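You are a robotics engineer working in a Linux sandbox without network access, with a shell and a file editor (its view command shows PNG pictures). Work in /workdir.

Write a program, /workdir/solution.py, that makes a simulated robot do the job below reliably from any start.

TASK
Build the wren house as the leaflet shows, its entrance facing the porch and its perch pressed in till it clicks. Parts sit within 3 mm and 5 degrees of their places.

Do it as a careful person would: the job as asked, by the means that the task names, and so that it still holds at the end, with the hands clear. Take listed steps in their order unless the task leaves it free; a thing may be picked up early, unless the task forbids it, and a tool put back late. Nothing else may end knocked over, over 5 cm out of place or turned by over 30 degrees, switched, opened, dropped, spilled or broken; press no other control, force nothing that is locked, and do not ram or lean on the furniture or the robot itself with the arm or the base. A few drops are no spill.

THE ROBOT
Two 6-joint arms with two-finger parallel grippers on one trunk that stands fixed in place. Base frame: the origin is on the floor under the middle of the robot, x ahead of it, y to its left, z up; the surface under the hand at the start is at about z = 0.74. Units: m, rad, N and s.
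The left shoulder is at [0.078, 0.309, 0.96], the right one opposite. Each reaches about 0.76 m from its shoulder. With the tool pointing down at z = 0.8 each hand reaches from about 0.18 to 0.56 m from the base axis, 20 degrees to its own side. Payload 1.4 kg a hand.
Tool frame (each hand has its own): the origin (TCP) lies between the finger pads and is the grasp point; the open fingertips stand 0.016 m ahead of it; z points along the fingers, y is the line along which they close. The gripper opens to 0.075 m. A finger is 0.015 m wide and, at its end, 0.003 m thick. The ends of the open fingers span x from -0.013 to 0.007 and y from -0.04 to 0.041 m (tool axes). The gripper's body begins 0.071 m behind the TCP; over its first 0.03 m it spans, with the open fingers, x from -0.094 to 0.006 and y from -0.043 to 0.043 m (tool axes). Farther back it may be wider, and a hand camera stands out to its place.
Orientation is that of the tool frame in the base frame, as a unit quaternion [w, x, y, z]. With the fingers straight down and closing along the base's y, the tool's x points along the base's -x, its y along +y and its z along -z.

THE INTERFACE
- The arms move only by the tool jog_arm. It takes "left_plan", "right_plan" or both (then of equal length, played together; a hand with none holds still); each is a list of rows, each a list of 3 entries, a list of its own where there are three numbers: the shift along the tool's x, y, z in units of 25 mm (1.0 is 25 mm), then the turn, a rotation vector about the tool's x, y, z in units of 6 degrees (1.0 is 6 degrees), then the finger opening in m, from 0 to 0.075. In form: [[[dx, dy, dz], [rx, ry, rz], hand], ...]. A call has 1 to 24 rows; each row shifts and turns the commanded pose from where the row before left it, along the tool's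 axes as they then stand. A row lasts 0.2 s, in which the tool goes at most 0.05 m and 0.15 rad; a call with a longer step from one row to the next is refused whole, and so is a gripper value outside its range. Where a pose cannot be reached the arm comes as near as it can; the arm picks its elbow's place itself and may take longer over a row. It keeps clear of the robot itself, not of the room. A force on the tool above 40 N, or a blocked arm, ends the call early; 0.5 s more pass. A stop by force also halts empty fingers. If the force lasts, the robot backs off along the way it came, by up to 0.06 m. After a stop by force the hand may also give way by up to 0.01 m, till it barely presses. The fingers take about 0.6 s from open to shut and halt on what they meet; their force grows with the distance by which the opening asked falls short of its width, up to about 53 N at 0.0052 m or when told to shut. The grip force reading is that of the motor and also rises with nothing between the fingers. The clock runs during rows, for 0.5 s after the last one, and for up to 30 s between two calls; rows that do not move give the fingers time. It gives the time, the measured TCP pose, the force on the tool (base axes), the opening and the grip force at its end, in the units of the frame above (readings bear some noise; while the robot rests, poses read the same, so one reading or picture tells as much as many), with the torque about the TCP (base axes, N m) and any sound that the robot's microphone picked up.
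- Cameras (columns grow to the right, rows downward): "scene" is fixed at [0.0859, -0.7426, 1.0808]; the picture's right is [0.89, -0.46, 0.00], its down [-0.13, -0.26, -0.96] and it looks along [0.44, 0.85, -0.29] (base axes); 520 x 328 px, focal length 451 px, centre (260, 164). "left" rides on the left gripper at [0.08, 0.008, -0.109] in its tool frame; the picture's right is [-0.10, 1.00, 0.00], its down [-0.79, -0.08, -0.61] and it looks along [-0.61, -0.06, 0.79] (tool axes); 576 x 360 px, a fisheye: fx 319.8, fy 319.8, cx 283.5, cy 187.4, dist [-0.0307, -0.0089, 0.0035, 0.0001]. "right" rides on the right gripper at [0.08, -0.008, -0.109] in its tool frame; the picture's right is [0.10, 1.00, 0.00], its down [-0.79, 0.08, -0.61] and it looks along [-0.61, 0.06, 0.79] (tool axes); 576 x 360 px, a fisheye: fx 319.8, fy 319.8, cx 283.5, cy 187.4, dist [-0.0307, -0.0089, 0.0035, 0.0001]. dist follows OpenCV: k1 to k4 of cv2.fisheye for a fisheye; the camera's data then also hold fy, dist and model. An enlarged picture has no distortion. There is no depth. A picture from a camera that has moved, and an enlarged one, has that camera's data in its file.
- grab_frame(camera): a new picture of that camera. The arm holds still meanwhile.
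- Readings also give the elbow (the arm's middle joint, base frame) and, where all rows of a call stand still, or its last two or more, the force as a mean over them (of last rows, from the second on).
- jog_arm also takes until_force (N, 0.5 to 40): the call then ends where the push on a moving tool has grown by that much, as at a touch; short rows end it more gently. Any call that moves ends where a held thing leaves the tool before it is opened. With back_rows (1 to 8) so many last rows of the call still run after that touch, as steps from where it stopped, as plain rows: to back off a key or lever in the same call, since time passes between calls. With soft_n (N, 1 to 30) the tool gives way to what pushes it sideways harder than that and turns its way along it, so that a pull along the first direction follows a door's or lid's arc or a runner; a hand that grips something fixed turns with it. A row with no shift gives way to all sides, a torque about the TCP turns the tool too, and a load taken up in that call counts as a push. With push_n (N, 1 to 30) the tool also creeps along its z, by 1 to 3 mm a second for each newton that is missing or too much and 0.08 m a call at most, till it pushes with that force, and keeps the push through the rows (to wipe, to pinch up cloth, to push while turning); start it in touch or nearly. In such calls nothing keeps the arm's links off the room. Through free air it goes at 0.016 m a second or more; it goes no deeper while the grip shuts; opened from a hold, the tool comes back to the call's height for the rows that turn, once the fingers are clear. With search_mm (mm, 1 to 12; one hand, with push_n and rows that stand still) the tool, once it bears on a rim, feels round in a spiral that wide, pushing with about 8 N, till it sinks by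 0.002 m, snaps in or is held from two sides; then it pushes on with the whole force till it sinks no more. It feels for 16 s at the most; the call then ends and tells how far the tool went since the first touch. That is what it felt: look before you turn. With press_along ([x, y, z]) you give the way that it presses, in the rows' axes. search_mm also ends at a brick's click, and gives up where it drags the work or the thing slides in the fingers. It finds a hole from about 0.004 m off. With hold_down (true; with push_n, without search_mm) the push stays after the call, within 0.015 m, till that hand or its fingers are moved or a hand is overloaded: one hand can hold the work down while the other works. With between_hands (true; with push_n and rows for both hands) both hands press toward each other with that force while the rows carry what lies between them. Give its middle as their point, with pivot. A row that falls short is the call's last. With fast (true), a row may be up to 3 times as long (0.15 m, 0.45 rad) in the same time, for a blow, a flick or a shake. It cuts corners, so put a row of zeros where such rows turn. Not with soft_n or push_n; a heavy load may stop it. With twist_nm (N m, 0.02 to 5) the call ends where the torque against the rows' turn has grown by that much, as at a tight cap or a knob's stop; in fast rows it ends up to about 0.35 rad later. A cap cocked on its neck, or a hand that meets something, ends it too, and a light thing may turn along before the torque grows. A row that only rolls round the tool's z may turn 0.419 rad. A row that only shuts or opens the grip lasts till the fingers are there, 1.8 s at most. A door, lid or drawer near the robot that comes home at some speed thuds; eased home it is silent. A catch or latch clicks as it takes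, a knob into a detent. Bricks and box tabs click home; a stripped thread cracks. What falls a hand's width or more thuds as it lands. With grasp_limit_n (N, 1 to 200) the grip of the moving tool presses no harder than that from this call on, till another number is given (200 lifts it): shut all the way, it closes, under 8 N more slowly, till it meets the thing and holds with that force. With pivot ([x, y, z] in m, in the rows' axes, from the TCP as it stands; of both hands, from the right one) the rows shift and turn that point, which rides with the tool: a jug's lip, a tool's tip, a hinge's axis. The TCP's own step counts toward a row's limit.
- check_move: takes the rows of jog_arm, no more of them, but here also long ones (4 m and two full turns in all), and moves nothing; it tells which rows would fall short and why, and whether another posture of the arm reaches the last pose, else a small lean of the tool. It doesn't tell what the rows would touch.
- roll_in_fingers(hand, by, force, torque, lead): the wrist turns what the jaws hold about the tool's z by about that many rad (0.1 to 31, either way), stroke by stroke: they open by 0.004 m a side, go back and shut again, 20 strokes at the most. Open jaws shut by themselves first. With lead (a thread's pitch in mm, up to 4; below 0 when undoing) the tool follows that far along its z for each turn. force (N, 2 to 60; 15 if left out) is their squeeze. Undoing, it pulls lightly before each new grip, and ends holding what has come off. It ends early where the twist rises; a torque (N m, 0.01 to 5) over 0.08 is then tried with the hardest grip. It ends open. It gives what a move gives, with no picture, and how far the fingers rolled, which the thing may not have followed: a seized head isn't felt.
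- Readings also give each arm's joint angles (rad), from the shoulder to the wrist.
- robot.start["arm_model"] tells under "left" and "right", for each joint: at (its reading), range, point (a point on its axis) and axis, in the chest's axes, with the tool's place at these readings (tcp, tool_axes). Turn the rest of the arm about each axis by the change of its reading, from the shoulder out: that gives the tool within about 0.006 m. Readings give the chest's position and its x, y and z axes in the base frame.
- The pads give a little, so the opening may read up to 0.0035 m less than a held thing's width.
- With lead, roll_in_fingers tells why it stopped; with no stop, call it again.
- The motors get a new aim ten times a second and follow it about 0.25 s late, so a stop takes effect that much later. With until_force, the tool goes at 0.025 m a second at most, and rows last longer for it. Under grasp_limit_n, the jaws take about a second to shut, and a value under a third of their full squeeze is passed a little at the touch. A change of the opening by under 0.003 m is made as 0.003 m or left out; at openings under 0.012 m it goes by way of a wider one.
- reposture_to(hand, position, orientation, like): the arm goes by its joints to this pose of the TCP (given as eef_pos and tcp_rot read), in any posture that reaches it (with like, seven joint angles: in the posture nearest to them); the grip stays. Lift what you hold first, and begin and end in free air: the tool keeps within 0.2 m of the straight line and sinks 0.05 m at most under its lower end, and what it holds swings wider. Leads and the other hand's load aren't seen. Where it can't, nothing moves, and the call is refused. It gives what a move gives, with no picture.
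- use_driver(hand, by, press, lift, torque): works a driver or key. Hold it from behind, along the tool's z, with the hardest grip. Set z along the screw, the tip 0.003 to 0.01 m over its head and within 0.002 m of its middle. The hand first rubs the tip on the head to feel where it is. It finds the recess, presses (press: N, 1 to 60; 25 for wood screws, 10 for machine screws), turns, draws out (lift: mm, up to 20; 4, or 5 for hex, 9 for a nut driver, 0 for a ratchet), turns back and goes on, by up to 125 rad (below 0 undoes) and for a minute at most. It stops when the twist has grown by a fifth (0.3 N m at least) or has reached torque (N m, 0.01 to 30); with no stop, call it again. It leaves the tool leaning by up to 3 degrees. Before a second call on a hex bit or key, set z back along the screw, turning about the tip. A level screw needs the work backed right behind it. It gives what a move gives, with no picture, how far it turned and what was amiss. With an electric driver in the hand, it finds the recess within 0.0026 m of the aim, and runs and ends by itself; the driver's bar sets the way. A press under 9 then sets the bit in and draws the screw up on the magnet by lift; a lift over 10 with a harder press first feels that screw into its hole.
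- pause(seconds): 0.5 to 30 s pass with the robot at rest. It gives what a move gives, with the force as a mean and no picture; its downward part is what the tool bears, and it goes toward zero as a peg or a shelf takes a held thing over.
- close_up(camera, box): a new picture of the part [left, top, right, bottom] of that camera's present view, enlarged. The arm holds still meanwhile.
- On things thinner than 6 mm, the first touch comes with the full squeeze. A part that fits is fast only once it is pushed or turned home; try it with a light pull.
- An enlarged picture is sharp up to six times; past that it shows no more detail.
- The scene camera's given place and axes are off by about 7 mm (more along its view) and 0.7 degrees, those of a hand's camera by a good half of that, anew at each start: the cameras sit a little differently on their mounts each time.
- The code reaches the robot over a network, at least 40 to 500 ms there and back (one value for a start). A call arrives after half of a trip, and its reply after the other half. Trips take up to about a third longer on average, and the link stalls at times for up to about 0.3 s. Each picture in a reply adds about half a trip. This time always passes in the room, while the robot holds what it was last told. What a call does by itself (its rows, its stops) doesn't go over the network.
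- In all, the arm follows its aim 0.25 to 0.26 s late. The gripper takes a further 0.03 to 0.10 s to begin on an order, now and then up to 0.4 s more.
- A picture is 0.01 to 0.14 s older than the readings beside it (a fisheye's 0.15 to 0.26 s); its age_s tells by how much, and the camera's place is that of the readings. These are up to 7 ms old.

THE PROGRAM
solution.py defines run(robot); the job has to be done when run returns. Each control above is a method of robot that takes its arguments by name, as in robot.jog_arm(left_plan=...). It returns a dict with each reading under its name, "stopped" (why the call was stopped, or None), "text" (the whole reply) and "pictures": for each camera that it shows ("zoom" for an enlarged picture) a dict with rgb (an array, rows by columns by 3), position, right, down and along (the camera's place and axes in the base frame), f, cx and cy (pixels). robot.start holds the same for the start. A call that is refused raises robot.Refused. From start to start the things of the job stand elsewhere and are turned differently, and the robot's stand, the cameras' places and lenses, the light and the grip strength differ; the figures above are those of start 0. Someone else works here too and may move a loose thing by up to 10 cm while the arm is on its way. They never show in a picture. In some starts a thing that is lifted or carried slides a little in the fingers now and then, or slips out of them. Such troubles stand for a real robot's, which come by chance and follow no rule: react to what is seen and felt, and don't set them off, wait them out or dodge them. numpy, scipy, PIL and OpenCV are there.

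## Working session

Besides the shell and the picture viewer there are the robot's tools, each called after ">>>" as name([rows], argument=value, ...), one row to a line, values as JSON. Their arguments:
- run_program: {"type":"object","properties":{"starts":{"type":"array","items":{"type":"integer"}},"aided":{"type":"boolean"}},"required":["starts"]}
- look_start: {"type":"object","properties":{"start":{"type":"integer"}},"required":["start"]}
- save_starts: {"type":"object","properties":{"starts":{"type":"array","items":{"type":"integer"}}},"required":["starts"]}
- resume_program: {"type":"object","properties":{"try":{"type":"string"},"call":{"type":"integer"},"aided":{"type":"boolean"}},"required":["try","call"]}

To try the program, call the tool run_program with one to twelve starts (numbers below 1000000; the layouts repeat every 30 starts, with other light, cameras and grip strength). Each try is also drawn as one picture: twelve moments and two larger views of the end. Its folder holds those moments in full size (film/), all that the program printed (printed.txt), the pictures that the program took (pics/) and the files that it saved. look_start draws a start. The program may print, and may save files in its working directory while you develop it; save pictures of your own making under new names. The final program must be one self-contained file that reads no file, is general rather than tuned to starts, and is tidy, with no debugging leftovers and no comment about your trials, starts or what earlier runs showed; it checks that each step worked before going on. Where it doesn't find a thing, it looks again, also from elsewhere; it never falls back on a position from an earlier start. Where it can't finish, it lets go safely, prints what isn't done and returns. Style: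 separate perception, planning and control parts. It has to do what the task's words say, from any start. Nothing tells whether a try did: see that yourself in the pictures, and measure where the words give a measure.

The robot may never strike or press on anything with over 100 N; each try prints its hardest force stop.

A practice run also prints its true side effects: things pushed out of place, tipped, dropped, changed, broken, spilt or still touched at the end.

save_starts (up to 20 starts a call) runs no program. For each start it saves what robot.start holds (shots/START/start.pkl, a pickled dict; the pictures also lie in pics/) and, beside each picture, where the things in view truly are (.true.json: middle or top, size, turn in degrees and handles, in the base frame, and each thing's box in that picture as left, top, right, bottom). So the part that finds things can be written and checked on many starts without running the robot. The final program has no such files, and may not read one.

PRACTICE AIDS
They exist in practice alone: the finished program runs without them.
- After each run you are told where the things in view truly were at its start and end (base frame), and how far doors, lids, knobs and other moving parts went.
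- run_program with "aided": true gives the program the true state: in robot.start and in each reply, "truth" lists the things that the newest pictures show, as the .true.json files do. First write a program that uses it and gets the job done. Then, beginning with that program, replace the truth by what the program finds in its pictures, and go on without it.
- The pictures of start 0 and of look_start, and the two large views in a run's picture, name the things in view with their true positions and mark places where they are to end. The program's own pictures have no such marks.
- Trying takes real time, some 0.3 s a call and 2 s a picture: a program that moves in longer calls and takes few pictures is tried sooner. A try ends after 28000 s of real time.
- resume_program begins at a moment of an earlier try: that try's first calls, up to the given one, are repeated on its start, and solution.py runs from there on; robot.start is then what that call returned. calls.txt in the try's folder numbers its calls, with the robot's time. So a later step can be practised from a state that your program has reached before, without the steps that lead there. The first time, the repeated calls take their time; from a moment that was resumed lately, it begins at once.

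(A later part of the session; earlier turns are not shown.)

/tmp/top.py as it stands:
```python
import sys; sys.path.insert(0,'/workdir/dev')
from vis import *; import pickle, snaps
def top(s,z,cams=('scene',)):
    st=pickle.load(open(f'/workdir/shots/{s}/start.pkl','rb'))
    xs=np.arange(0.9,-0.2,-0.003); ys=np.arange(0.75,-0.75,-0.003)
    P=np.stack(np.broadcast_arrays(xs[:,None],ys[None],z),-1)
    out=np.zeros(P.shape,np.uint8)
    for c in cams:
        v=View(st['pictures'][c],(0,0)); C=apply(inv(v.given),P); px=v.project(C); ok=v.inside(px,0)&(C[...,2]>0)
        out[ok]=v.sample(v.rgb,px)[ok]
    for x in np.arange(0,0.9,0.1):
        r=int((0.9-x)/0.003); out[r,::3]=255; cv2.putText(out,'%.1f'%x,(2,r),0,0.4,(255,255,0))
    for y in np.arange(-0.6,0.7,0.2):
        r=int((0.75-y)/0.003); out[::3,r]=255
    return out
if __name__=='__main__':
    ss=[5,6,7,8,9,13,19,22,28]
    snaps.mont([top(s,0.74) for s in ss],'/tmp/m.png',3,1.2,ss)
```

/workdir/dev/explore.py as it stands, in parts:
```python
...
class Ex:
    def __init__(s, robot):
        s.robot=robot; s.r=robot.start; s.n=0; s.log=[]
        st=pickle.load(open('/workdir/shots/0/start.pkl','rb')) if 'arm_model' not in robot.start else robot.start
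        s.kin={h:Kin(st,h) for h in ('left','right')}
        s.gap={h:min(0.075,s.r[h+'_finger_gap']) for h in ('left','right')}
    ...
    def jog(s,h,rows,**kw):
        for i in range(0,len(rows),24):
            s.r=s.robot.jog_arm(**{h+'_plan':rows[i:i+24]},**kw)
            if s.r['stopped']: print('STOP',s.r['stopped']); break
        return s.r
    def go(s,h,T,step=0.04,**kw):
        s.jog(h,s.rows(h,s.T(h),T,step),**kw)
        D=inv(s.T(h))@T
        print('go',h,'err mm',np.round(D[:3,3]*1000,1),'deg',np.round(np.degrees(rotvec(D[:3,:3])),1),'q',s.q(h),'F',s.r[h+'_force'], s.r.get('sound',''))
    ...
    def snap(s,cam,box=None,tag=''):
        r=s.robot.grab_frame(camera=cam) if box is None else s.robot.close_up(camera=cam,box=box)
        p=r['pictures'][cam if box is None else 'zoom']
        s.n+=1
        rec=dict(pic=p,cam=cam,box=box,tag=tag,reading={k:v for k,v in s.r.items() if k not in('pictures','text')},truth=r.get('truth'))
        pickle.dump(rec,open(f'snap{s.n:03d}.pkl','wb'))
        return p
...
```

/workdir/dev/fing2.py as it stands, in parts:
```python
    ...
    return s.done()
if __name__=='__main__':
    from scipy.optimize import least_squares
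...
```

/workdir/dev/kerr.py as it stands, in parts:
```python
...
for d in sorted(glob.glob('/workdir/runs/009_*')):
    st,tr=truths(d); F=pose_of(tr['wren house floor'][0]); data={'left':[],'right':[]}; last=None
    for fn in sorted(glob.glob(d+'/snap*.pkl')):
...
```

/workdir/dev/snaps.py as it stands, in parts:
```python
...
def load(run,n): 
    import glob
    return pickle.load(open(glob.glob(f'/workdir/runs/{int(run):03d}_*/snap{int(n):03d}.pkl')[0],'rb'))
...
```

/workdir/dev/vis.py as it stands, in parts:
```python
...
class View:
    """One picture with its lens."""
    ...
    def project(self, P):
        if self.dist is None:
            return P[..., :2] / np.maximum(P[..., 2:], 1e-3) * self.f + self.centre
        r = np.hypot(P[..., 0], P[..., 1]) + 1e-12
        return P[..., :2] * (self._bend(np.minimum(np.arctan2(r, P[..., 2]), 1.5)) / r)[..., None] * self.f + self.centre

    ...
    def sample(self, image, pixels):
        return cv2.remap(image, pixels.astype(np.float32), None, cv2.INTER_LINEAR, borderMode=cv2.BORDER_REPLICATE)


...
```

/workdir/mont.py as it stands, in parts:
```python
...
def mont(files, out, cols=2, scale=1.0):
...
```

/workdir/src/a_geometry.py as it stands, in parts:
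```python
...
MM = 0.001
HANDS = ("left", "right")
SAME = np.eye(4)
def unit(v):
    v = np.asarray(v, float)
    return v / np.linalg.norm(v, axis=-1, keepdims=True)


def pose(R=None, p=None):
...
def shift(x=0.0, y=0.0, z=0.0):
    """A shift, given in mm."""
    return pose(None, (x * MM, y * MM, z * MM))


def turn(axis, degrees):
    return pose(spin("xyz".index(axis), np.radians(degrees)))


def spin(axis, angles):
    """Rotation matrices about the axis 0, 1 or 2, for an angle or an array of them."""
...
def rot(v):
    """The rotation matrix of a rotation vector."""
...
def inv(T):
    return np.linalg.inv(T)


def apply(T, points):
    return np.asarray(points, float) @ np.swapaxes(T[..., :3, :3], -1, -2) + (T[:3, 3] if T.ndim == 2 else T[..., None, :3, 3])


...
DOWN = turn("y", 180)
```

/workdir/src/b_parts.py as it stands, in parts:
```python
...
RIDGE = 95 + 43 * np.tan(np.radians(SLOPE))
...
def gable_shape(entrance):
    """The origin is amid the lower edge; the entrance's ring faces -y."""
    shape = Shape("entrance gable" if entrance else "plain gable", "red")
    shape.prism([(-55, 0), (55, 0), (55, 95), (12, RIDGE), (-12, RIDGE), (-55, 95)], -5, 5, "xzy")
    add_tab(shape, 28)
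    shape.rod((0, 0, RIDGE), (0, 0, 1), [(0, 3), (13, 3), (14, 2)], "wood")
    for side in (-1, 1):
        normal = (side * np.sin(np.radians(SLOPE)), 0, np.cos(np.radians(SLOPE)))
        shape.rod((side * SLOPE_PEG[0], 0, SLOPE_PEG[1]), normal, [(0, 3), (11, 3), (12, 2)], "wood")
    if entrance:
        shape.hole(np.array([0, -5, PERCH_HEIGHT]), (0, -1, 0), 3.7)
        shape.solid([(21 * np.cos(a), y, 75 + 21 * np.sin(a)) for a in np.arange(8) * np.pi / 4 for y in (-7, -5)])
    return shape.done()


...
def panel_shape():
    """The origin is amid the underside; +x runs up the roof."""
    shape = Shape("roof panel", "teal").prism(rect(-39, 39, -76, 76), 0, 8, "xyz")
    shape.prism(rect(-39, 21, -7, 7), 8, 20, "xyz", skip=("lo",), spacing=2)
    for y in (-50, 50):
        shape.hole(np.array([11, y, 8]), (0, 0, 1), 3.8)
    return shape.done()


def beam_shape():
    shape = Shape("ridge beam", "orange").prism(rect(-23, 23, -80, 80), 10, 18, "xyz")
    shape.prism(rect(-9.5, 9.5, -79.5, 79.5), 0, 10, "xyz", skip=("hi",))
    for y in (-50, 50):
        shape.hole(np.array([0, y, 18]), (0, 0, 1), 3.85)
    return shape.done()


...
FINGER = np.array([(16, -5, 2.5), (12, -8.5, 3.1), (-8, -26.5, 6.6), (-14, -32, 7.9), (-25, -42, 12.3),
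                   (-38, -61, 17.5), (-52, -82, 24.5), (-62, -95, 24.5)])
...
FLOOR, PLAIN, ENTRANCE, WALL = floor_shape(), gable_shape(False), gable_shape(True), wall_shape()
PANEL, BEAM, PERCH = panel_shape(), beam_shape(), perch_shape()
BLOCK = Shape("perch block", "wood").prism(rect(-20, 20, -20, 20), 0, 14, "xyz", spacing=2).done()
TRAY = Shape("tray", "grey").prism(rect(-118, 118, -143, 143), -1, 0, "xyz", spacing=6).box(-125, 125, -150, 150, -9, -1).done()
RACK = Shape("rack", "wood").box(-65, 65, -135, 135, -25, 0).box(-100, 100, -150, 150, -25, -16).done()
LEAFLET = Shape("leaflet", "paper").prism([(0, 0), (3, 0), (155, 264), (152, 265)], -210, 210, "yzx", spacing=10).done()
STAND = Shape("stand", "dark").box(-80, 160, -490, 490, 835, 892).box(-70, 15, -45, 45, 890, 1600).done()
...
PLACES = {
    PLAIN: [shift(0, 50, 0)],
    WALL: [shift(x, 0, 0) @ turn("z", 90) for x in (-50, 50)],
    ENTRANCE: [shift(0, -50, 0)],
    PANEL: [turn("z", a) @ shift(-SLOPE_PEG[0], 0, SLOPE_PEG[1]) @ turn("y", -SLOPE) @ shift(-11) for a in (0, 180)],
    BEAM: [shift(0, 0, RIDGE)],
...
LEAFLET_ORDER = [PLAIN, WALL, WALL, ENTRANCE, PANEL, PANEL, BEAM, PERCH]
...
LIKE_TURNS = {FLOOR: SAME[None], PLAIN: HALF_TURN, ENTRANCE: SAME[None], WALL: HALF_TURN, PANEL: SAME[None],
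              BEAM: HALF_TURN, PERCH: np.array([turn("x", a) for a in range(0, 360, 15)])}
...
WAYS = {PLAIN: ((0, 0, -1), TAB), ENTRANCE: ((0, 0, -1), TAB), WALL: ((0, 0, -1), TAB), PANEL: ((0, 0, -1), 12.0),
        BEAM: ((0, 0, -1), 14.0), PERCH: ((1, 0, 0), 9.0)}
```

```bash
cd /workdir/src; cat > e_reach.py <<'E'
from b_parts import *

# ======================================================================================================================
# Planning: what an arm can reach and what it would touch
# ======================================================================================================================


class Kinematics:
    """One arm (a yaw, three pitches, a swing and a roll) in closed form, for arrays of poses or of angles."""

    JOINTS = [0, 1, 3, 4, 5, 6]
    SQUARE = np.array([0, 0, np.pi / 2, np.pi / 2, np.pi / 2, 0])

    def __init__(self, start, hand):
        model = start["arm_model"][hand]
        at, points, axes = (np.array(model[key])[self.JOINTS] for key in ("at", "point", "axis"))
        self.lo, self.hi = np.array(model["range"])[self.JOINTS].T
        T = pose(None, start["chest position"])
        for i, change in enumerate(self.SQUARE - at):
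            R = rot(unit(axes[i]) * change)
            T, points[i], axes[i] = T @ pose(R, points[i] - R @ points[i]), apply(T, points[i]), T[:3, :3] @ axes[i]
        self.sign = np.sign([axes[0, 2], 1, 1, 1, -axes[4, 0], -axes[5, 2]])
        self.base = np.array([points[0, 0], points[0, 1], points[1, 2]])
        self.offset = points[1, 0] - points[0, 0]
        self.upper = points[2, 2] - points[1, 2]
        self.fore = (points[3] - points[2]) * [1, 0, 1]
        self.drop = points[3, 2] - points[4, 2]
        self.tcp = DOWN[:3, :3] @ (apply(T, model["tcp"]) - [points[5, 0], points[5, 1], points[4, 2]]) * [1, 0, 1]

    def links(self, q):
        """The tool's pose; the places of the shoulder, the elbow and the two wrist joints; the links' axes."""
        a = (np.asarray(q) - self.SQUARE) * self.sign
        yaw = spin(2, a[..., 0])
        axes = [yaw @ spin(1, a[..., 1:k].sum(-1)) for k in (2, 3, 4)]
        points = [self.base + self.offset * yaw[..., 0]]
        for R, link in zip(axes, ([0, 0, self.upper], self.fore, [0, 0, -self.drop])):
            points.append(points[-1] + R @ np.asarray(link, float))
        T = np.zeros(a.shape[:-1] + (4, 4))
        T[..., :3, :3] = axes[2] @ spin(0, -a[..., 4]) @ spin(2, -a[..., 5]) @ DOWN[:3, :3]
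        T[..., :3, 3], T[..., 3, 3] = points[-1] + T[..., :3, :3] @ self.tcp, 1
        return T, points, axes

    def forward(self, q):
        return self.links(q)[0]

    def inverse(self, T):
        """The joint angles, and how far the elbow is from straight: below 0 where the pose is out of reach."""
        wrist = T[..., :3, 3] - T[..., :3, :3] @ self.tcp - self.base
        yaw = np.arctan2(wrist[..., 1], wrist[..., 0])
        R = spin(2, -yaw) @ T[..., :3, :3] @ DOWN[:3, :3]
        pitch = np.arctan2(R[..., 0, 2], R[..., 2, 2])
        swing = np.arcsin(np.clip(R[..., 1, 2], -1, 1))
        roll = -np.arctan2(R[..., 1, 0], R[..., 1, 1])
        r = np.hypot(wrist[..., 0], wrist[..., 1]) - self.offset + self.drop * np.sin(pitch)
        z = wrist[..., 2] + self.drop * np.cos(pitch)
        fore = np.linalg.norm(self.fore)
        bend = (r * r + z * z - self.upper ** 2 - fore ** 2) / (2 * self.upper * fore)
        elbow = np.arccos(np.clip(bend, -1, 1))
        shoulder = np.arctan2(r, z) - np.arctan2(fore * np.sin(elbow), self.upper + fore * np.cos(elbow))
        elbow = elbow - np.arctan2(self.fore[0], self.fore[2])
        q = np.stack([yaw, shoulder, elbow, pitch - shoulder - elbow, swing, roll], -1) * self.sign + self.SQUARE
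        return q, 2 * (1 - bend)

    def margin(self, q):
        return np.minimum(q - self.lo, self.hi - q).min(-1)

    def sag(self, q):
        """The torques (N m) of the arm's own weight on its joints, roughly."""
        T, points, axes = self.links(q)
        weights = [(9.8, 1, (points[0] + points[1]) / 2), (10.8, 2, (points[1] + 2 * points[2]) / 3),
                   (3.9, 3, points[3]), (6.9, 4, T[..., :3, 3] + T[..., :3, :3] @ [-0.04, 0, -0.1])]
        hinges = [axes[0][..., 1]] * 3 + [-axes[2][..., 0]]
        torques = np.zeros(np.shape(q))
        for joint, (hinge, point) in enumerate(zip(hinges, points), 1):
            for weight, last, centre in weights:
                if joint <= last:
                    lever = centre - point
                    torques[..., joint] += weight * (lever[..., 0] * hinge[..., 1] - lever[..., 1] * hinge[..., 0])
        return torques * self.sign

    def spheres(self, q):
        """Centres and radii of spheres round the links from the shoulder to the wrist."""
        _, (shoulder, elbow, knuckle, wrist), (_, fore, drop) = self.links(q)
        centres = [shoulder + (elbow - shoulder) * s for s in (0, 0.25, 0.5, 0.75, 1)]
        centres += [knuckle - fore[..., 0] * s for s in (0.24, 0.18, 0.12, 0.06, 0)]
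        centres += [wrist + drop[..., 0] * s for s in (0, 0.065)]
        return np.stack(centres, -2), np.array([50] * 6 + [42] * 4 + [40, 48]) * MM


def hand_spheres():
    """Spheres round the hand: centres with the fingers shut, radii with room to spare, and their finger's side."""
    rows = []
    for side in (-1, 1):
        for z in (16, 12, 6, -2, -12, -24, -36, -48, -61):
            back, thick = (np.interp(-z, -FINGER[:, 0], FINGER[:, k]) for k in (1, 2))
            spare = np.interp(-z, (-6, 60), (1.2, 4))
            for x in np.linspace(back, 6, 2 + int((6 - back) / (10 + 3 * spare))):
                rows += [(x, side * (spare - 1.2), z, spare, side), (x, side * thick, z, spare, side)]
    rows += [(x, y, -83, 17, 0) for x in (-86, -58, -30, -2) for y in (-38, 0, 38)]
    rows += [(-44, 0, -125, 38, 0), (0, 0, -112, 12, 0), (25, 0, -112, 12, 0), (50, 0, -112, 13, 0), (82, 0, -112, 25, 0)]
    rows = np.array(rows, float)
    return rows[:, :3] * MM, rows[:, 3] * MM, rows[:, 4]


HAND_CENTRES, HAND_RADII, HAND_SIDES = hand_spheres()


def hand_centres(tools, gaps):
    opened = np.multiply.outer(np.broadcast_to(gaps, len(tools)) / 2, np.outer(HAND_SIDES, (0, 1, 0)))
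    return apply(tools, HAND_CENTRES + opened)


def clearance(centres, radii, bodies, cap=0.02):
    """For each row of spheres, its least distance to the bodies, a list of (shape, pose), up to cap."""
    radii = np.broadcast_to(radii, centres.shape[1])
    least = np.full(len(centres), cap)
    lo, hi = (centres - radii[:, None]).min(1) - cap, (centres + radii[:, None]).max(1) + cap
    for shape, T in bodies:
        corners = apply(T, np.vstack(shape.corners))
        near = np.flatnonzero(((lo < corners.max(0)) & (hi > corners.min(0))).all(1))
        local = apply(inv(T), centres[near])
        outside = np.linalg.norm(local - np.clip(local, shape.lo, shape.hi), axis=2)
        row, column = np.nonzero(outside < radii + cap)
        if len(row):
            inside = np.min([(local[row, column] @ p[:, :3].T + p[:, 3]).max(1) for p in shape.solids], axis=0)
            distance = np.where(outside[row, column] > 0, np.maximum(inside, outside[row, column]), inside)
            np.minimum.at(least, near[row], distance - radii[column])
    return least


class Grips:
    """The ways to take a part: the tool's poses in its frame, the widths held, the openings before, and costs."""

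    def __init__(self, shape, rows):
        tools, widths, openings, costs = (np.array(column) for column in zip(*rows))
        if len(LIKE_TURNS[shape]) == 1:
            tools = np.concatenate([tools, [self.flipped(T) for T in tools]])
            widths, openings, costs = (np.tile(a, 2) for a in (widths, openings, costs))
        self.tools, self.widths, self.openings, self.costs = tools, widths * MM, openings * MM, costs
        if shape is not FLOOR:
            keep = clearance(hand_centres(tools, self.widths + 3 * MM), HAND_RADII, [(shape, SAME)]) > 0
            self.tools, self.widths, self.openings, self.costs = (
                a[keep] for a in (self.tools, self.widths, self.openings, self.costs))

    @staticmethod
    def flipped(T):
        """The same grip with the camera on the other side."""
        touch = apply(T, (0, 0, 0.011)) * [1, 1, 0]
        return pose(None, touch) @ turn("z", 180) @ pose(None, -touch) @ T


def pinch(x, y, tip, heading, tilt):
    """The tool from above, its pads at x, y and its lowest point at the height tip; tilt raises the camera's side."""
    T = turn("z", heading) @ DOWN @ turn("y", tilt)
    ends = apply(T, np.array([(6, 0, 16), (-5, 0, 16), (-8.5, 0, 12)]) * MM)
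    return pose(T[:3, :3], np.array([x, y, tip]) * MM - np.r_[apply(T, (0, 0, 0.011))[:2], ends[:, 2].min()])


def grip_table():
    def lean(tilt):
        return 0.3 * (tilt / 40) ** 2

    def board(spots):
        return [(pinch(x, 0, tip, 0, t), 10, 34, lean(t) + abs(x) / 60) for x, tip in spots for t in range(-60, 46, 15)]

    gable = board([(0, 99), (-24, 93), (24, 93), (-42, 72), (42, 72)])
    gable += [(pinch(0, 0, RIDGE + 1.6, 90, t), 6, 26, 1.2 + lean(t)) for t in (-35, -25, -15)]
    tilts = (-45, -35, -25, -12, 0, 12, 24, 34)
    panel = [(pinch(x, 0, 9.6, 0, t), 14, 34, lean(t) + abs(x) / 80) for x in (-22, -4, 8) for t in tilts]
    panel += [(pinch(-9, 0, 9.6, 90, t), 60, 75, 0.5 + lean(t)) for t in tilts[:-1]]
    beam = [(pinch(0, y, 9, 90, t), 46, 64, lean(t) + abs(y) / 80) for y in (-25, 0, 25) for t in tilts]
    perch = [(pinch(-17, 0, -4.4, 180, t), 12, 26, lean(t - 35)) for t in (26, 32, 37, 45, 52)]
    perch += [(pinch(-17, 0, -4.4, heading, t), 12, 26, 0.3 + lean(t)) for heading in (0, 180) for t in (-40, -25, -10, 5)]
    floor = [(pinch(x, y, -12, heading, t), width, width + 7.5, lean(2 * t) + extra)
             for x, y, heading, width, extra in ((-65.25, 0, 90, 19.5, 0), (65.25, 0, 90, 19.5, 0),
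                                                 (0, 62.75, 0, 14.5, 0), (0, -77.75, 0, 44.5, 0.1))
             for t in (-35, -20, 0)]
    table = {PLAIN: gable, ENTRANCE: gable, WALL: board([(0, 66), (-24, 66), (24, 66)]), PANEL: panel, BEAM: beam,
             PERCH: perch, FLOOR: floor}
    return {shape: Grips(shape, rows) for shape, rows in table.items()}


GRIPS = grip_table()
E
cat > ../dev/study.py <<'E'
import sys; sys.path.insert(0,'/workdir/src')
import pickle,time
from e_reach import *
np.set_printoptions(precision=2,suppress=True,linewidth=200)
L=pickle.load(open('/workdir/dev/layouts.pkl','rb'))
st=pickle.load(open('/workdir/shots/0/start.pkl','rb')); K={h:Kinematics(st,h) for h in HANDS}
def truth_bodies(things):
    out=[]
    for t in things:
        c=np.array(t['centre'])*1e3; n=t['name']; W=lambda z,a=0: shift(c[0],c[1],z)@turn('z',t['yaw']+a)
        if n=='wren house floor': out.append((FLOOR,W(758)@shift(0,15,0)))
        if n=='plain gable': out.append((PLAIN,W(765)))
        if n=='entrance gable': out.append((ENTRANCE,W(765)))
        if n=='wren house wall': out.append((WALL,W(765)))
        if n=='roof panel': out.append((PANEL,W(749,180)))
        if n=='ridge beam': out.append((BEAM,W(749)))
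        if n=='perch': out.append((PERCH,W(763)@turn('y',90) if c[2]>770 else W(755,90)@shift(13.5)))
        if n=='slotted wall board': out.append((RACK,W(765))); rack=c
        if n=='roof parts board': out+= [(TRAY,W(749)),(BLOCK,W(749)@shift(90,-100))]
    out.append((LEAFLET,shift(rack[0]+215,rack[1]-280,740)@turn('z',-90)))
    return out
def strain(h,T):
    q,b=K[h].inverse(T); m=np.degrees(np.minimum(K[h].margin(q),b))
    return np.where(m>3,4/np.maximum(m,3),np.inf)
def up(mm): return shift(0,0,mm)
def built(n,skip=None):
    out=[(FLOOR,SAME)]
    for s in dict.fromkeys(LEAFLET_ORDER[:n]): out+=[(s,P) for P in PLACES[s]]
    return out
PT={}
for n,s in ((0,PLAIN),(1,WALL),(3,ENTRANCE),(4,PANEL),(6,BEAM),(7,PERCH)):
    g=GRIPS[s]
    for k,P in enumerate(PLACES[s]):
        T=(P@LIKE_TURNS[s][:,None]@g.tools[None]).reshape(-1,4,4); gi=np.tile(np.arange(len(g.tools)),len(LIKE_TURNS[s]))
        B=built(n)+[(s,Q) for j,Q in enumerate(PLACES[s]) if j!=k]
        C=hand_centres(T,np.minimum(0.075,g.widths[gi]+0.012)); ok=(clearance(C,HAND_RADII,B)>0)&((C[...,2]-HAND_RADII).min(1)>-0.018)
        back=pose(None,-P[:3,:3]@np.array(WAYS[s][0])*(WAYS[s][1]+22)*MM)
        PT[s,k]=(T[ok],back@T[ok],gi[ok])
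        if __name__=='__main__': print(s.name,len(g.tools),ok.sum(),len(T))
def pick_costs(s,P,h,bodies):
    g=GRIPS[s]; T=(P@LIKE_TURNS[s][:,None]@g.tools[None]).reshape(-1,4,4); gi=np.tile(np.arange(len(g.tools)),len(LIKE_TURNS[s]))
    c=np.maximum(strain(h,T),strain(h,up(22)@T)); i=np.flatnonzero(np.isfinite(c))
    if len(i):
        C=hand_centres(T[i],g.openings[gi[i]]); S,r=K[h].spheres(K[h].inverse(T[i])[0])
        bad=(clearance(C,HAND_RADII,bodies+[(STAND,SAME)])<0)|((C[...,2]-HAND_RADII).min(1)<0.74)|(clearance(S[:,2:],r[2:],bodies+[(STAND,SAME)])<0)
        c[i[bad]]=np.inf
    return c.reshape(-1,len(g.tools)).min(0)
if __name__=='__main__':
  for lay in [int(a) for a in sys.argv[1:]] or range(30):
    t0=time.time(); B=truth_bodies(L[lay]); rack=[T for s,T in B if s is RACK][0]; tray=[T for s,T in B if s is TRAY][0]
    x0=min(rack[0,3],tray[0,3])*1e3-150
    sites=np.array([shift(x,y,758)@turn('z',a) for x in np.arange(x0+50,x0+200,25) for y in np.arange(tray[1,3]*1e3+200,rack[1,3]*1e3-170,20) for a in range(0,360,15)])
    sites=sites[clearance(apply(sites,FLOOR.skin),0.012,[b for b in B if b[0] is not FLOOR])>0]
    cols={};info={}
    for s in (PLAIN,WALL,ENTRANCE,PANEL,BEAM,PERCH):
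        mine=[T for x,T in B if x is s]; gone=LEAFLET_ORDER[:LEAFLET_ORDER.index(s)]+[FLOOR]
        for k in range(len(PLACES[s])):
            T,Tb,gi=PT[s,k]
            for h in HANDS:
                W=sites[:,None]@T[None]; pc=np.maximum(strain(h,W),strain(h,sites[:,None]@Tb[None]))+GRIPS[s].costs[gi]
                cam=apply(W.reshape(-1,4,4),np.array([(0.082,0,-0.112),(-0.044,0,-0.166),(-0.09,0,-0.08)]))
                pc[(clearance(cam,np.array([.025,.045,.04]),[(STAND,SAME)])<0).reshape(pc.shape)]=np.inf
                for j,P in enumerate(mine):
                    pk=pick_costs(s,P,h,[b for b in B if b[0] not in gone and b[1] is not P])
                    info[s,j,h]=pk.min()
                    if s in (PANEL,BEAM,PERCH): pk=np.minimum(pk,3.0)
                    cols[s,k,j,h]=(pc+pk[gi]).min(1)
    def best(s,k,j): return np.minimum(cols[s,k,j,'left'],cols[s,k,j,'right'])
    tot={s:best(s,0,0) if len(PLACES[s])==1 else np.minimum(best(s,0,0)+best(s,1,1),best(s,0,1)+best(s,1,0)) for s in (PLAIN,WALL,ENTRANCE,PANEL,BEAM,PERCH)}
    S=sum(tot.values()); i=np.argmin(S); H=sites[i]
    print(lay,len(sites),'ok',np.isfinite(S).sum(),'site',(H[:2,3]*1e3).round(),round(np.degrees(np.arctan2(H[1,0],H[0,0]))),'cost %.1f'%S[i],' '.join('%s %.1f/%.1f'%(s.name[:4],tot[s][i],tot[s].min()) for s in tot),'perch by',min(HANDS,key=lambda h:cols[PERCH,0,0,h][i]),'pickR',np.array([info[s,j,'right'] for s,j in ((PANEL,0),(PANEL,1),(BEAM,0),(PERCH,0))]),'%.0fs'%(time.time()-t0),flush=True)
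E
cd ../dev; python3 study.py
```

```text
plain gable 41 82 82
wall 24 29 48
wall 24 29 48
entrance gable 76 52 76
roof panel 62 62 62
roof panel 62 62 62
ridge beam 24 48 48
perch 13 53 312
0 810 ok 571 site [339. 120.] 45 cost 6.8 plai 1.2/1.2 wall 0.5/0.5 entr 0.4/0.3 roof 1.2/1.2 ridg 0.4/0.3 perc 3.1/3.1 perch by right pickR [0.06 0.06 0.08  inf] 1s
1 621 ok 435 site [287.  -3.] -15 cost 3.3 plai 0.4/0.4 wall 0.5/0.5 entr 0.3/0.3 roof 1.2/1.1 ridg 0.3/0.3 perc 0.5/0.2 perch by right pickR [0.07 0.06 0.08 0.08] 1s
2 695 ok 481 site [239.  18.] 120 cost 2.5 plai 0.3/0.3 wall 0.5/0.5 entr 0.3/0.3 roof 0.9/0.7 ridg 0.3/0.3 perc 0.2/0.1 perch by left pickR [0.07 0.07 0.08 0.11] 1s
3 689 ok 358 site [392. -46.] -75 cost 7.8 plai 1.7/1.6 wall 0.8/0.5 entr 0.7/0.6 roof 1.1/1.1 ridg 0.3/0.3 perc 3.2/3.1 perch by left pickR [0.05 0.06 0.08 0.06] 1s
4 548 ok 368 site [238. 110.] 180 cost 5.5 plai 0.3/0.3 wall 0.5/0.4 entr 0.3/0.3 roof 1.0/1.0 ridg 0.3/0.2 perc 3.1/3.1 perch by left pickR [0.07 0.07 0.08  inf] 1s
5 571 ok 386 site [242. 110.] 75 cost 2.4 plai 0.3/0.3 wall 0.4/0.4 entr 0.3/0.3 roof 0.9/0.8 ridg 0.3/0.2 perc 0.2/0.2 perch by right pickR [0.07 0.07 0.09 0.09] 1s
6 308 ok 187 site [392.  82.] -120 cost 7.5 plai 1.6/1.6 wall 0.5/0.5 entr 0.6/0.6 roof 1.3/1.3 ridg 0.3/0.3 perc 3.1/3.1 perch by right pickR [0.07 0.06 0.1  0.06] 0s
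7 815 ok 564 site [242.  92.] 90 cost 2.2 plai 0.3/0.3 wall 0.4/0.4 entr 0.3/0.3 roof 0.6/0.6 ridg 0.3/0.3 perc 0.3/0.2 perch by left pickR [0.06 0.07 0.09 0.07] 1s
8 834 ok 541 site [336. -39.] 60 cost 3.9 plai 1.3/1.2 wall 0.6/0.5 entr 0.5/0.4 roof 1.0/0.9 ridg 0.3/0.3 perc 0.2/0.2 perch by right pickR [0.06 0.06 0.08 0.08] 1s
9 663 ok 435 site [236.  -9.] 120 cost 5.5 plai 0.3/0.3 wall 0.5/0.5 entr 0.3/0.3 roof 0.9/0.8 ridg 0.4/0.3 perc 3.1/3.1 perch by left pickR [0.07 0.07 0.1  0.09] 1s
10 584 ok 411 site [410. 138.] -120 cost 7.1 plai 1.6/1.6 wall 0.5/0.5 entr 0.5/0.4 roof 1.1/1.1 ridg 0.3/0.3 perc 3.1/3.1 perch by right pickR [0.07 0.06 0.07  inf] 1s
11 1056 ok 727 site [333. -16.] -15 cost 4.6 plai 1.2/1.1 wall 0.6/0.5 entr 0.4/0.3 roof 1.4/1.3 ridg 0.3/0.3 perc 0.7/0.3 perch by right pickR [0.06 0.06 0.08 0.08] 1s
12 500 ok 293 site [339. -32.] -30 cost 4.3 plai 1.2/0.9 wall 0.6/0.5 entr 0.4/0.3 roof 1.3/1.3 ridg 0.3/0.3 perc 0.5/0.2 perch by right pickR [0.06 0.06 0.07 0.09] 1s
13 790 ok 546 site [237.  74.] 75 cost 2.3 plai 0.3/0.3 wall 0.4/0.4 entr 0.3/0.3 roof 0.8/0.8 ridg 0.3/0.2 perc 0.2/0.2 perch by right pickR [0.07 0.07 0.08 0.1 ] 1s
14 905 ok 635 site [338. 130.] 60 cost 3.6 plai 0.9/0.8 wall 0.5/0.5 entr 0.4/0.3 roof 1.0/1.0 ridg 0.4/0.3 perc 0.4/0.4 perch by right pickR [0.06 0.06 0.07 0.07] 1s
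15 778 ok 578 site [276. 131.] 60 cost 5.3 plai 0.4/0.4 wall 0.4/0.4 entr 0.3/0.3 roof 0.8/0.8 ridg 0.3/0.3 perc 3.1/3.1 perch by right pickR [0.06 0.07 0.08 0.09] 1s
16 792 ok 580 site [342. 150.] 45 cost 6.3 plai 0.7/0.7 wall 0.5/0.5 entr 0.4/0.3 roof 1.3/1.2 ridg 0.3/0.3 perc 3.1/3.1 perch by right pickR [0.06 0.06 0.07 0.07] 1s
17 529 ok 366 site [238.  44.] 75 cost 2.4 plai 0.3/0.3 wall 0.5/0.5 entr 0.3/0.3 roof 0.8/0.7 ridg 0.3/0.2 perc 0.3/0.2 perch by right pickR [0.07 0.09 0.08 0.08] 1s
18 891 ok 589 site [341.   0.] 105 cost 6.7 plai 1.2/1.2 wall 0.6/0.5 entr 0.4/0.4 roof 1.0/1.0 ridg 0.3/0.3 perc 3.1/3.1 perch by left pickR [0.06 0.06 0.08 0.07] 1s
19 674 ok 498 site [289.  32.] 120 cost 2.5 plai 0.4/0.4 wall 0.5/0.4 entr 0.3/0.3 roof 0.9/0.9 ridg 0.3/0.3 perc 0.2/0.1 perch by left pickR [0.07 0.07 0.08 0.09] 1s
20 643 ok 438 site [239. -19.] 120 cost 5.5 plai 0.3/0.3 wall 0.5/0.5 entr 0.3/0.3 roof 0.9/0.9 ridg 0.3/0.3 perc 3.1/3.1 perch by left pickR [0.07 0.07 0.09 0.08] 1s
21 704 ok 503 site [334. 121.] 60 cost 3.5 plai 1.1/1.1 wall 0.5/0.5 entr 0.4/0.3 roof 1.0/1.0 ridg 0.3/0.3 perc 0.2/0.2 perch by right pickR [0.06 0.07 0.08 0.09] 1s
22 513 ok 301 site [439. 176.] -135 cost 5.1 plai 1.6/1.6 wall 0.5/0.5 entr 0.6/0.5 roof 1.9/1.8 ridg 0.3/0.3 perc 0.3/0.2 perch by right pickR [0.06 0.07 0.08 0.1 ] 0s
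23 742 ok 543 site [340. 118.] 45 cost 3.9 plai 0.7/0.7 wall 0.5/0.5 entr 0.4/0.3 roof 1.7/1.1 ridg 0.4/0.3 perc 0.3/0.3 perch by right pickR [0.06 0.06 0.08 0.07] 1s
24 639 ok 441 site [338. -18.] 135 cost 6.6 plai 1.2/1.2 wall 0.6/0.5 entr 0.4/0.4 roof 1.0/0.9 ridg 0.3/0.3 perc 3.1/3.1 perch by left pickR [0.06 0.06 0.08 0.07] 1s
25 792 ok 552 site [242. 150.] 60 cost 5.0 plai 0.3/0.3 wall 0.4/0.4 entr 0.3/0.3 roof 0.6/0.6 ridg 0.3/0.2 perc 3.1/3.1 perch by right pickR [0.07 0.08 0.08  inf] 1s
26 978 ok 677 site [259. 144.] 60 cost 5.1 plai 0.3/0.3 wall 0.4/0.4 entr 0.3/0.3 roof 0.7/0.7 ridg 0.3/0.3 perc 3.1/3.1 perch by right pickR [0.07 0.08 0.08 0.07] 1s
27 825 ok 537 site [341.  18.] 105 cost 6.5 plai 1.2/1.2 wall 0.6/0.5 entr 0.4/0.4 roof 0.9/0.8 ridg 0.3/0.3 perc 3.1/3.1 perch by left pickR [0.07 0.06 0.08  inf] 1s
28 791 ok 615 site [416. 149.] -90 cost 5.8 plai 0.6/0.5 wall 0.5/0.4 entr 0.5/0.3 roof 0.7/0.6 ridg 0.3/0.3 perc 3.3/3.1 perch by right pickR [0.06 0.06 0.07 0.07] 1s
29 835 ok 551 site [334. -31.] 150 cost 6.7 plai 1.3/1.1 wall 0.6/0.5 entr 0.4/0.3 roof 1.1/1.0 ridg 0.3/0.3 perc 3.1/3.1 perch by left pickR [0.06 0.06 0.08  inf] 1s
```

```bash
cd /workdir/dev
cat > /tmp/hue.py <<'E'
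import sys; sys.path.insert(0,'/workdir/dev')
import vis,pickle,numpy as np,cv2,snaps
sys.argv=sys.argv[:1]
sys.path.insert(0,'/tmp')
from top import *
L=pickle.load(open('/workdir/dev/layouts.pkl','rb'))
ims=[]
for s in (13,6,8,22,28,7):
    st=pickle.load(open(f'/workdir/shots/{s}/start.pkl','rb')); v=View(st['pictures']['scene'],(0,0))
    T=[t for t in L[s] if t['name']=='roof parts board'][0]; R=[t for t in L[s] if t['name']=='slotted wall board'][0]
    for t,z in ((T,0.749),(T,0.763),(R,0.765)):
        W=shift(t['centre'][0],t['centre'][1],z)@turn('z',t['yaw'])
        g=np.arange(-0.17,0.17,0.001); P=np.stack(np.broadcast_arrays(g[None],-g[:,None],0.),-1)
        out=v.sample(v.rgb,v.project(apply(inv(v.given)@W,P))).astype(np.uint8)
        for k in range(20,340,50): out[k,::4]=255; out[::4,k]=255
        ims.append(out)
snaps.mont(ims,'/tmp/m.png',6,0.95)
E
python3 /tmp/hue.py
```

```text
(no output)
```

View /tmp/m.png

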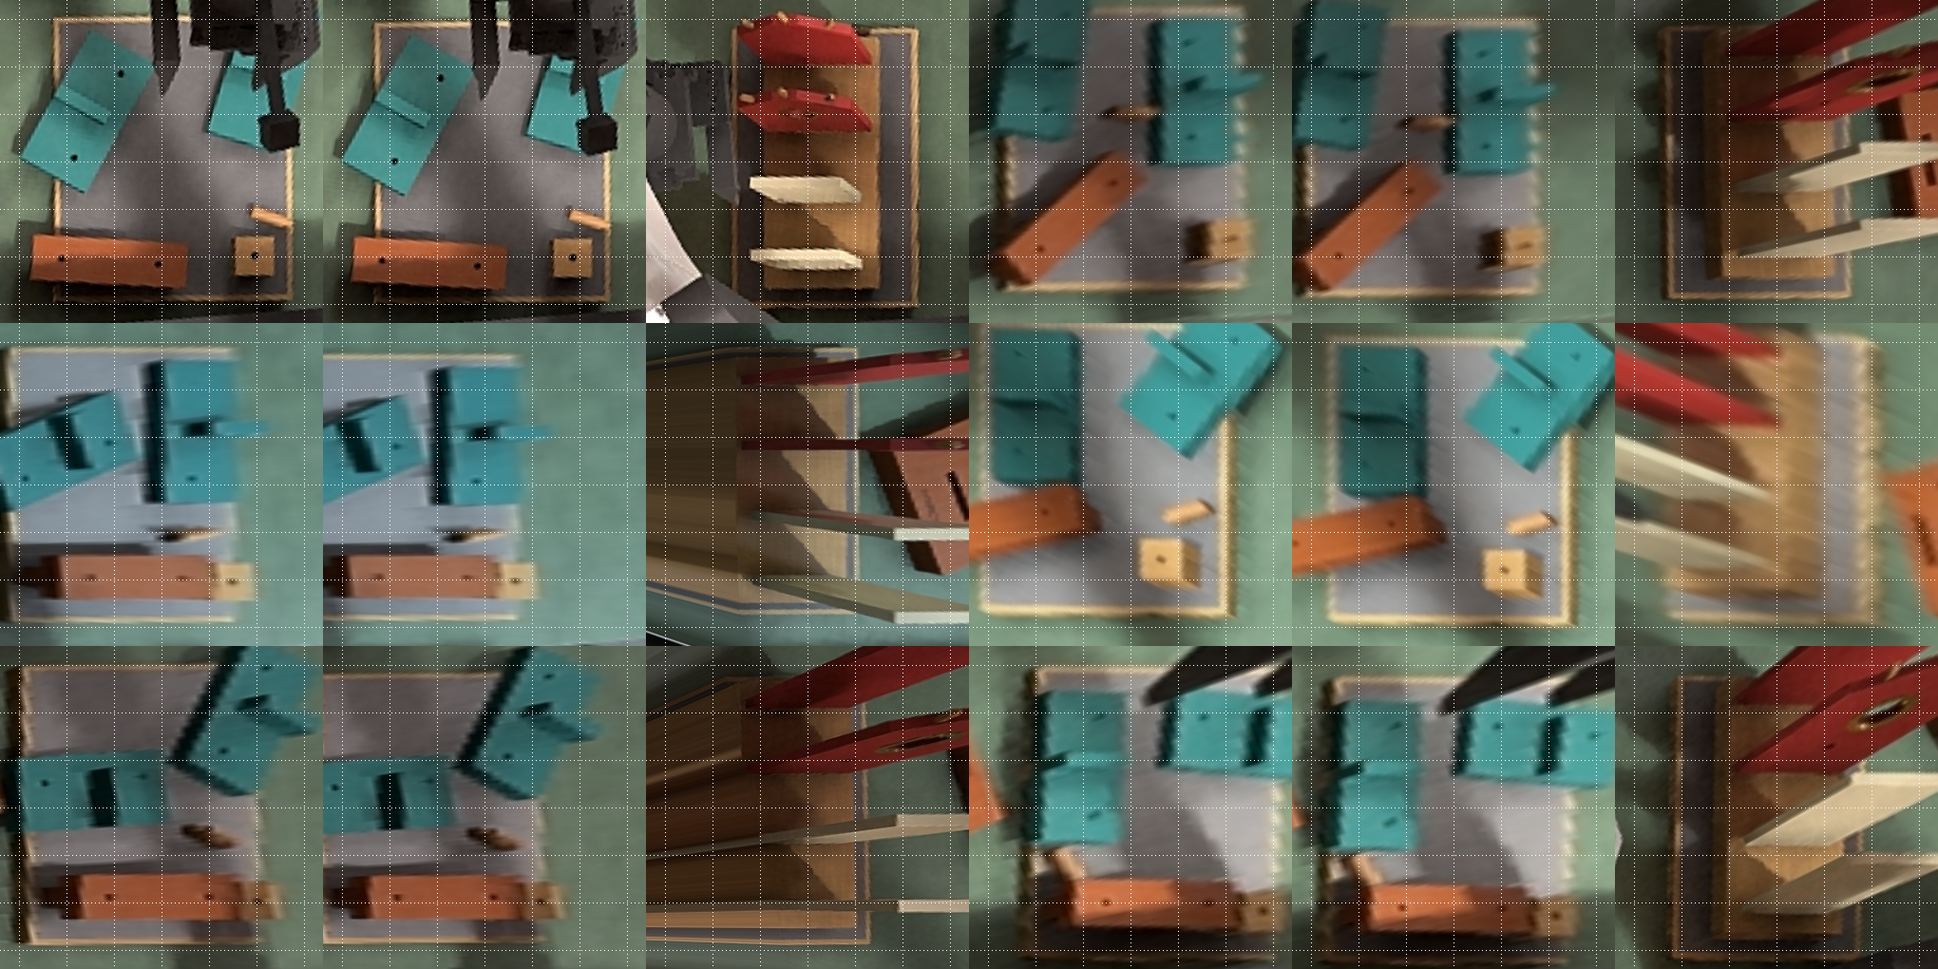

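```bash
cd /workdir; cat > solution.py <<'E'
import sys; sys.path.insert(0,'/workdir/dev')
from explore import *
def run(robot):
    sys.stdout=open('log.txt','w')
    e=Ex(robot)
    pickle.dump({k:v for k,v in robot.start.items()},open('start.pkl','wb'))
    def D(x,y,z,yaw=0,pitch=0): return shift(x,y,z)@turn('z',yaw)@DOWN@turn('y',pitch)
    for h,poses in (('right',[D(0.34,-0.03,0.97,42),D(0.43,-0.22,0.96,10),D(0.27,-0.24,0.97,0)]),('left',[D(0.36,0.13,0.98,-28),D(0.42,0.34,0.98,0,-5),D(0.27,0.34,0.99,0)])):
        for T in poses:
            e.go(h,T); e.jog(h,[[[0,0,0],[0,0,0],0.075]]); e.snap(h,None,'fish')
            if T is poses[0]: e.snap(h,[118,60,458,330],'finger')
    sys.stdout.flush()
E
```

```text
(no output)
```

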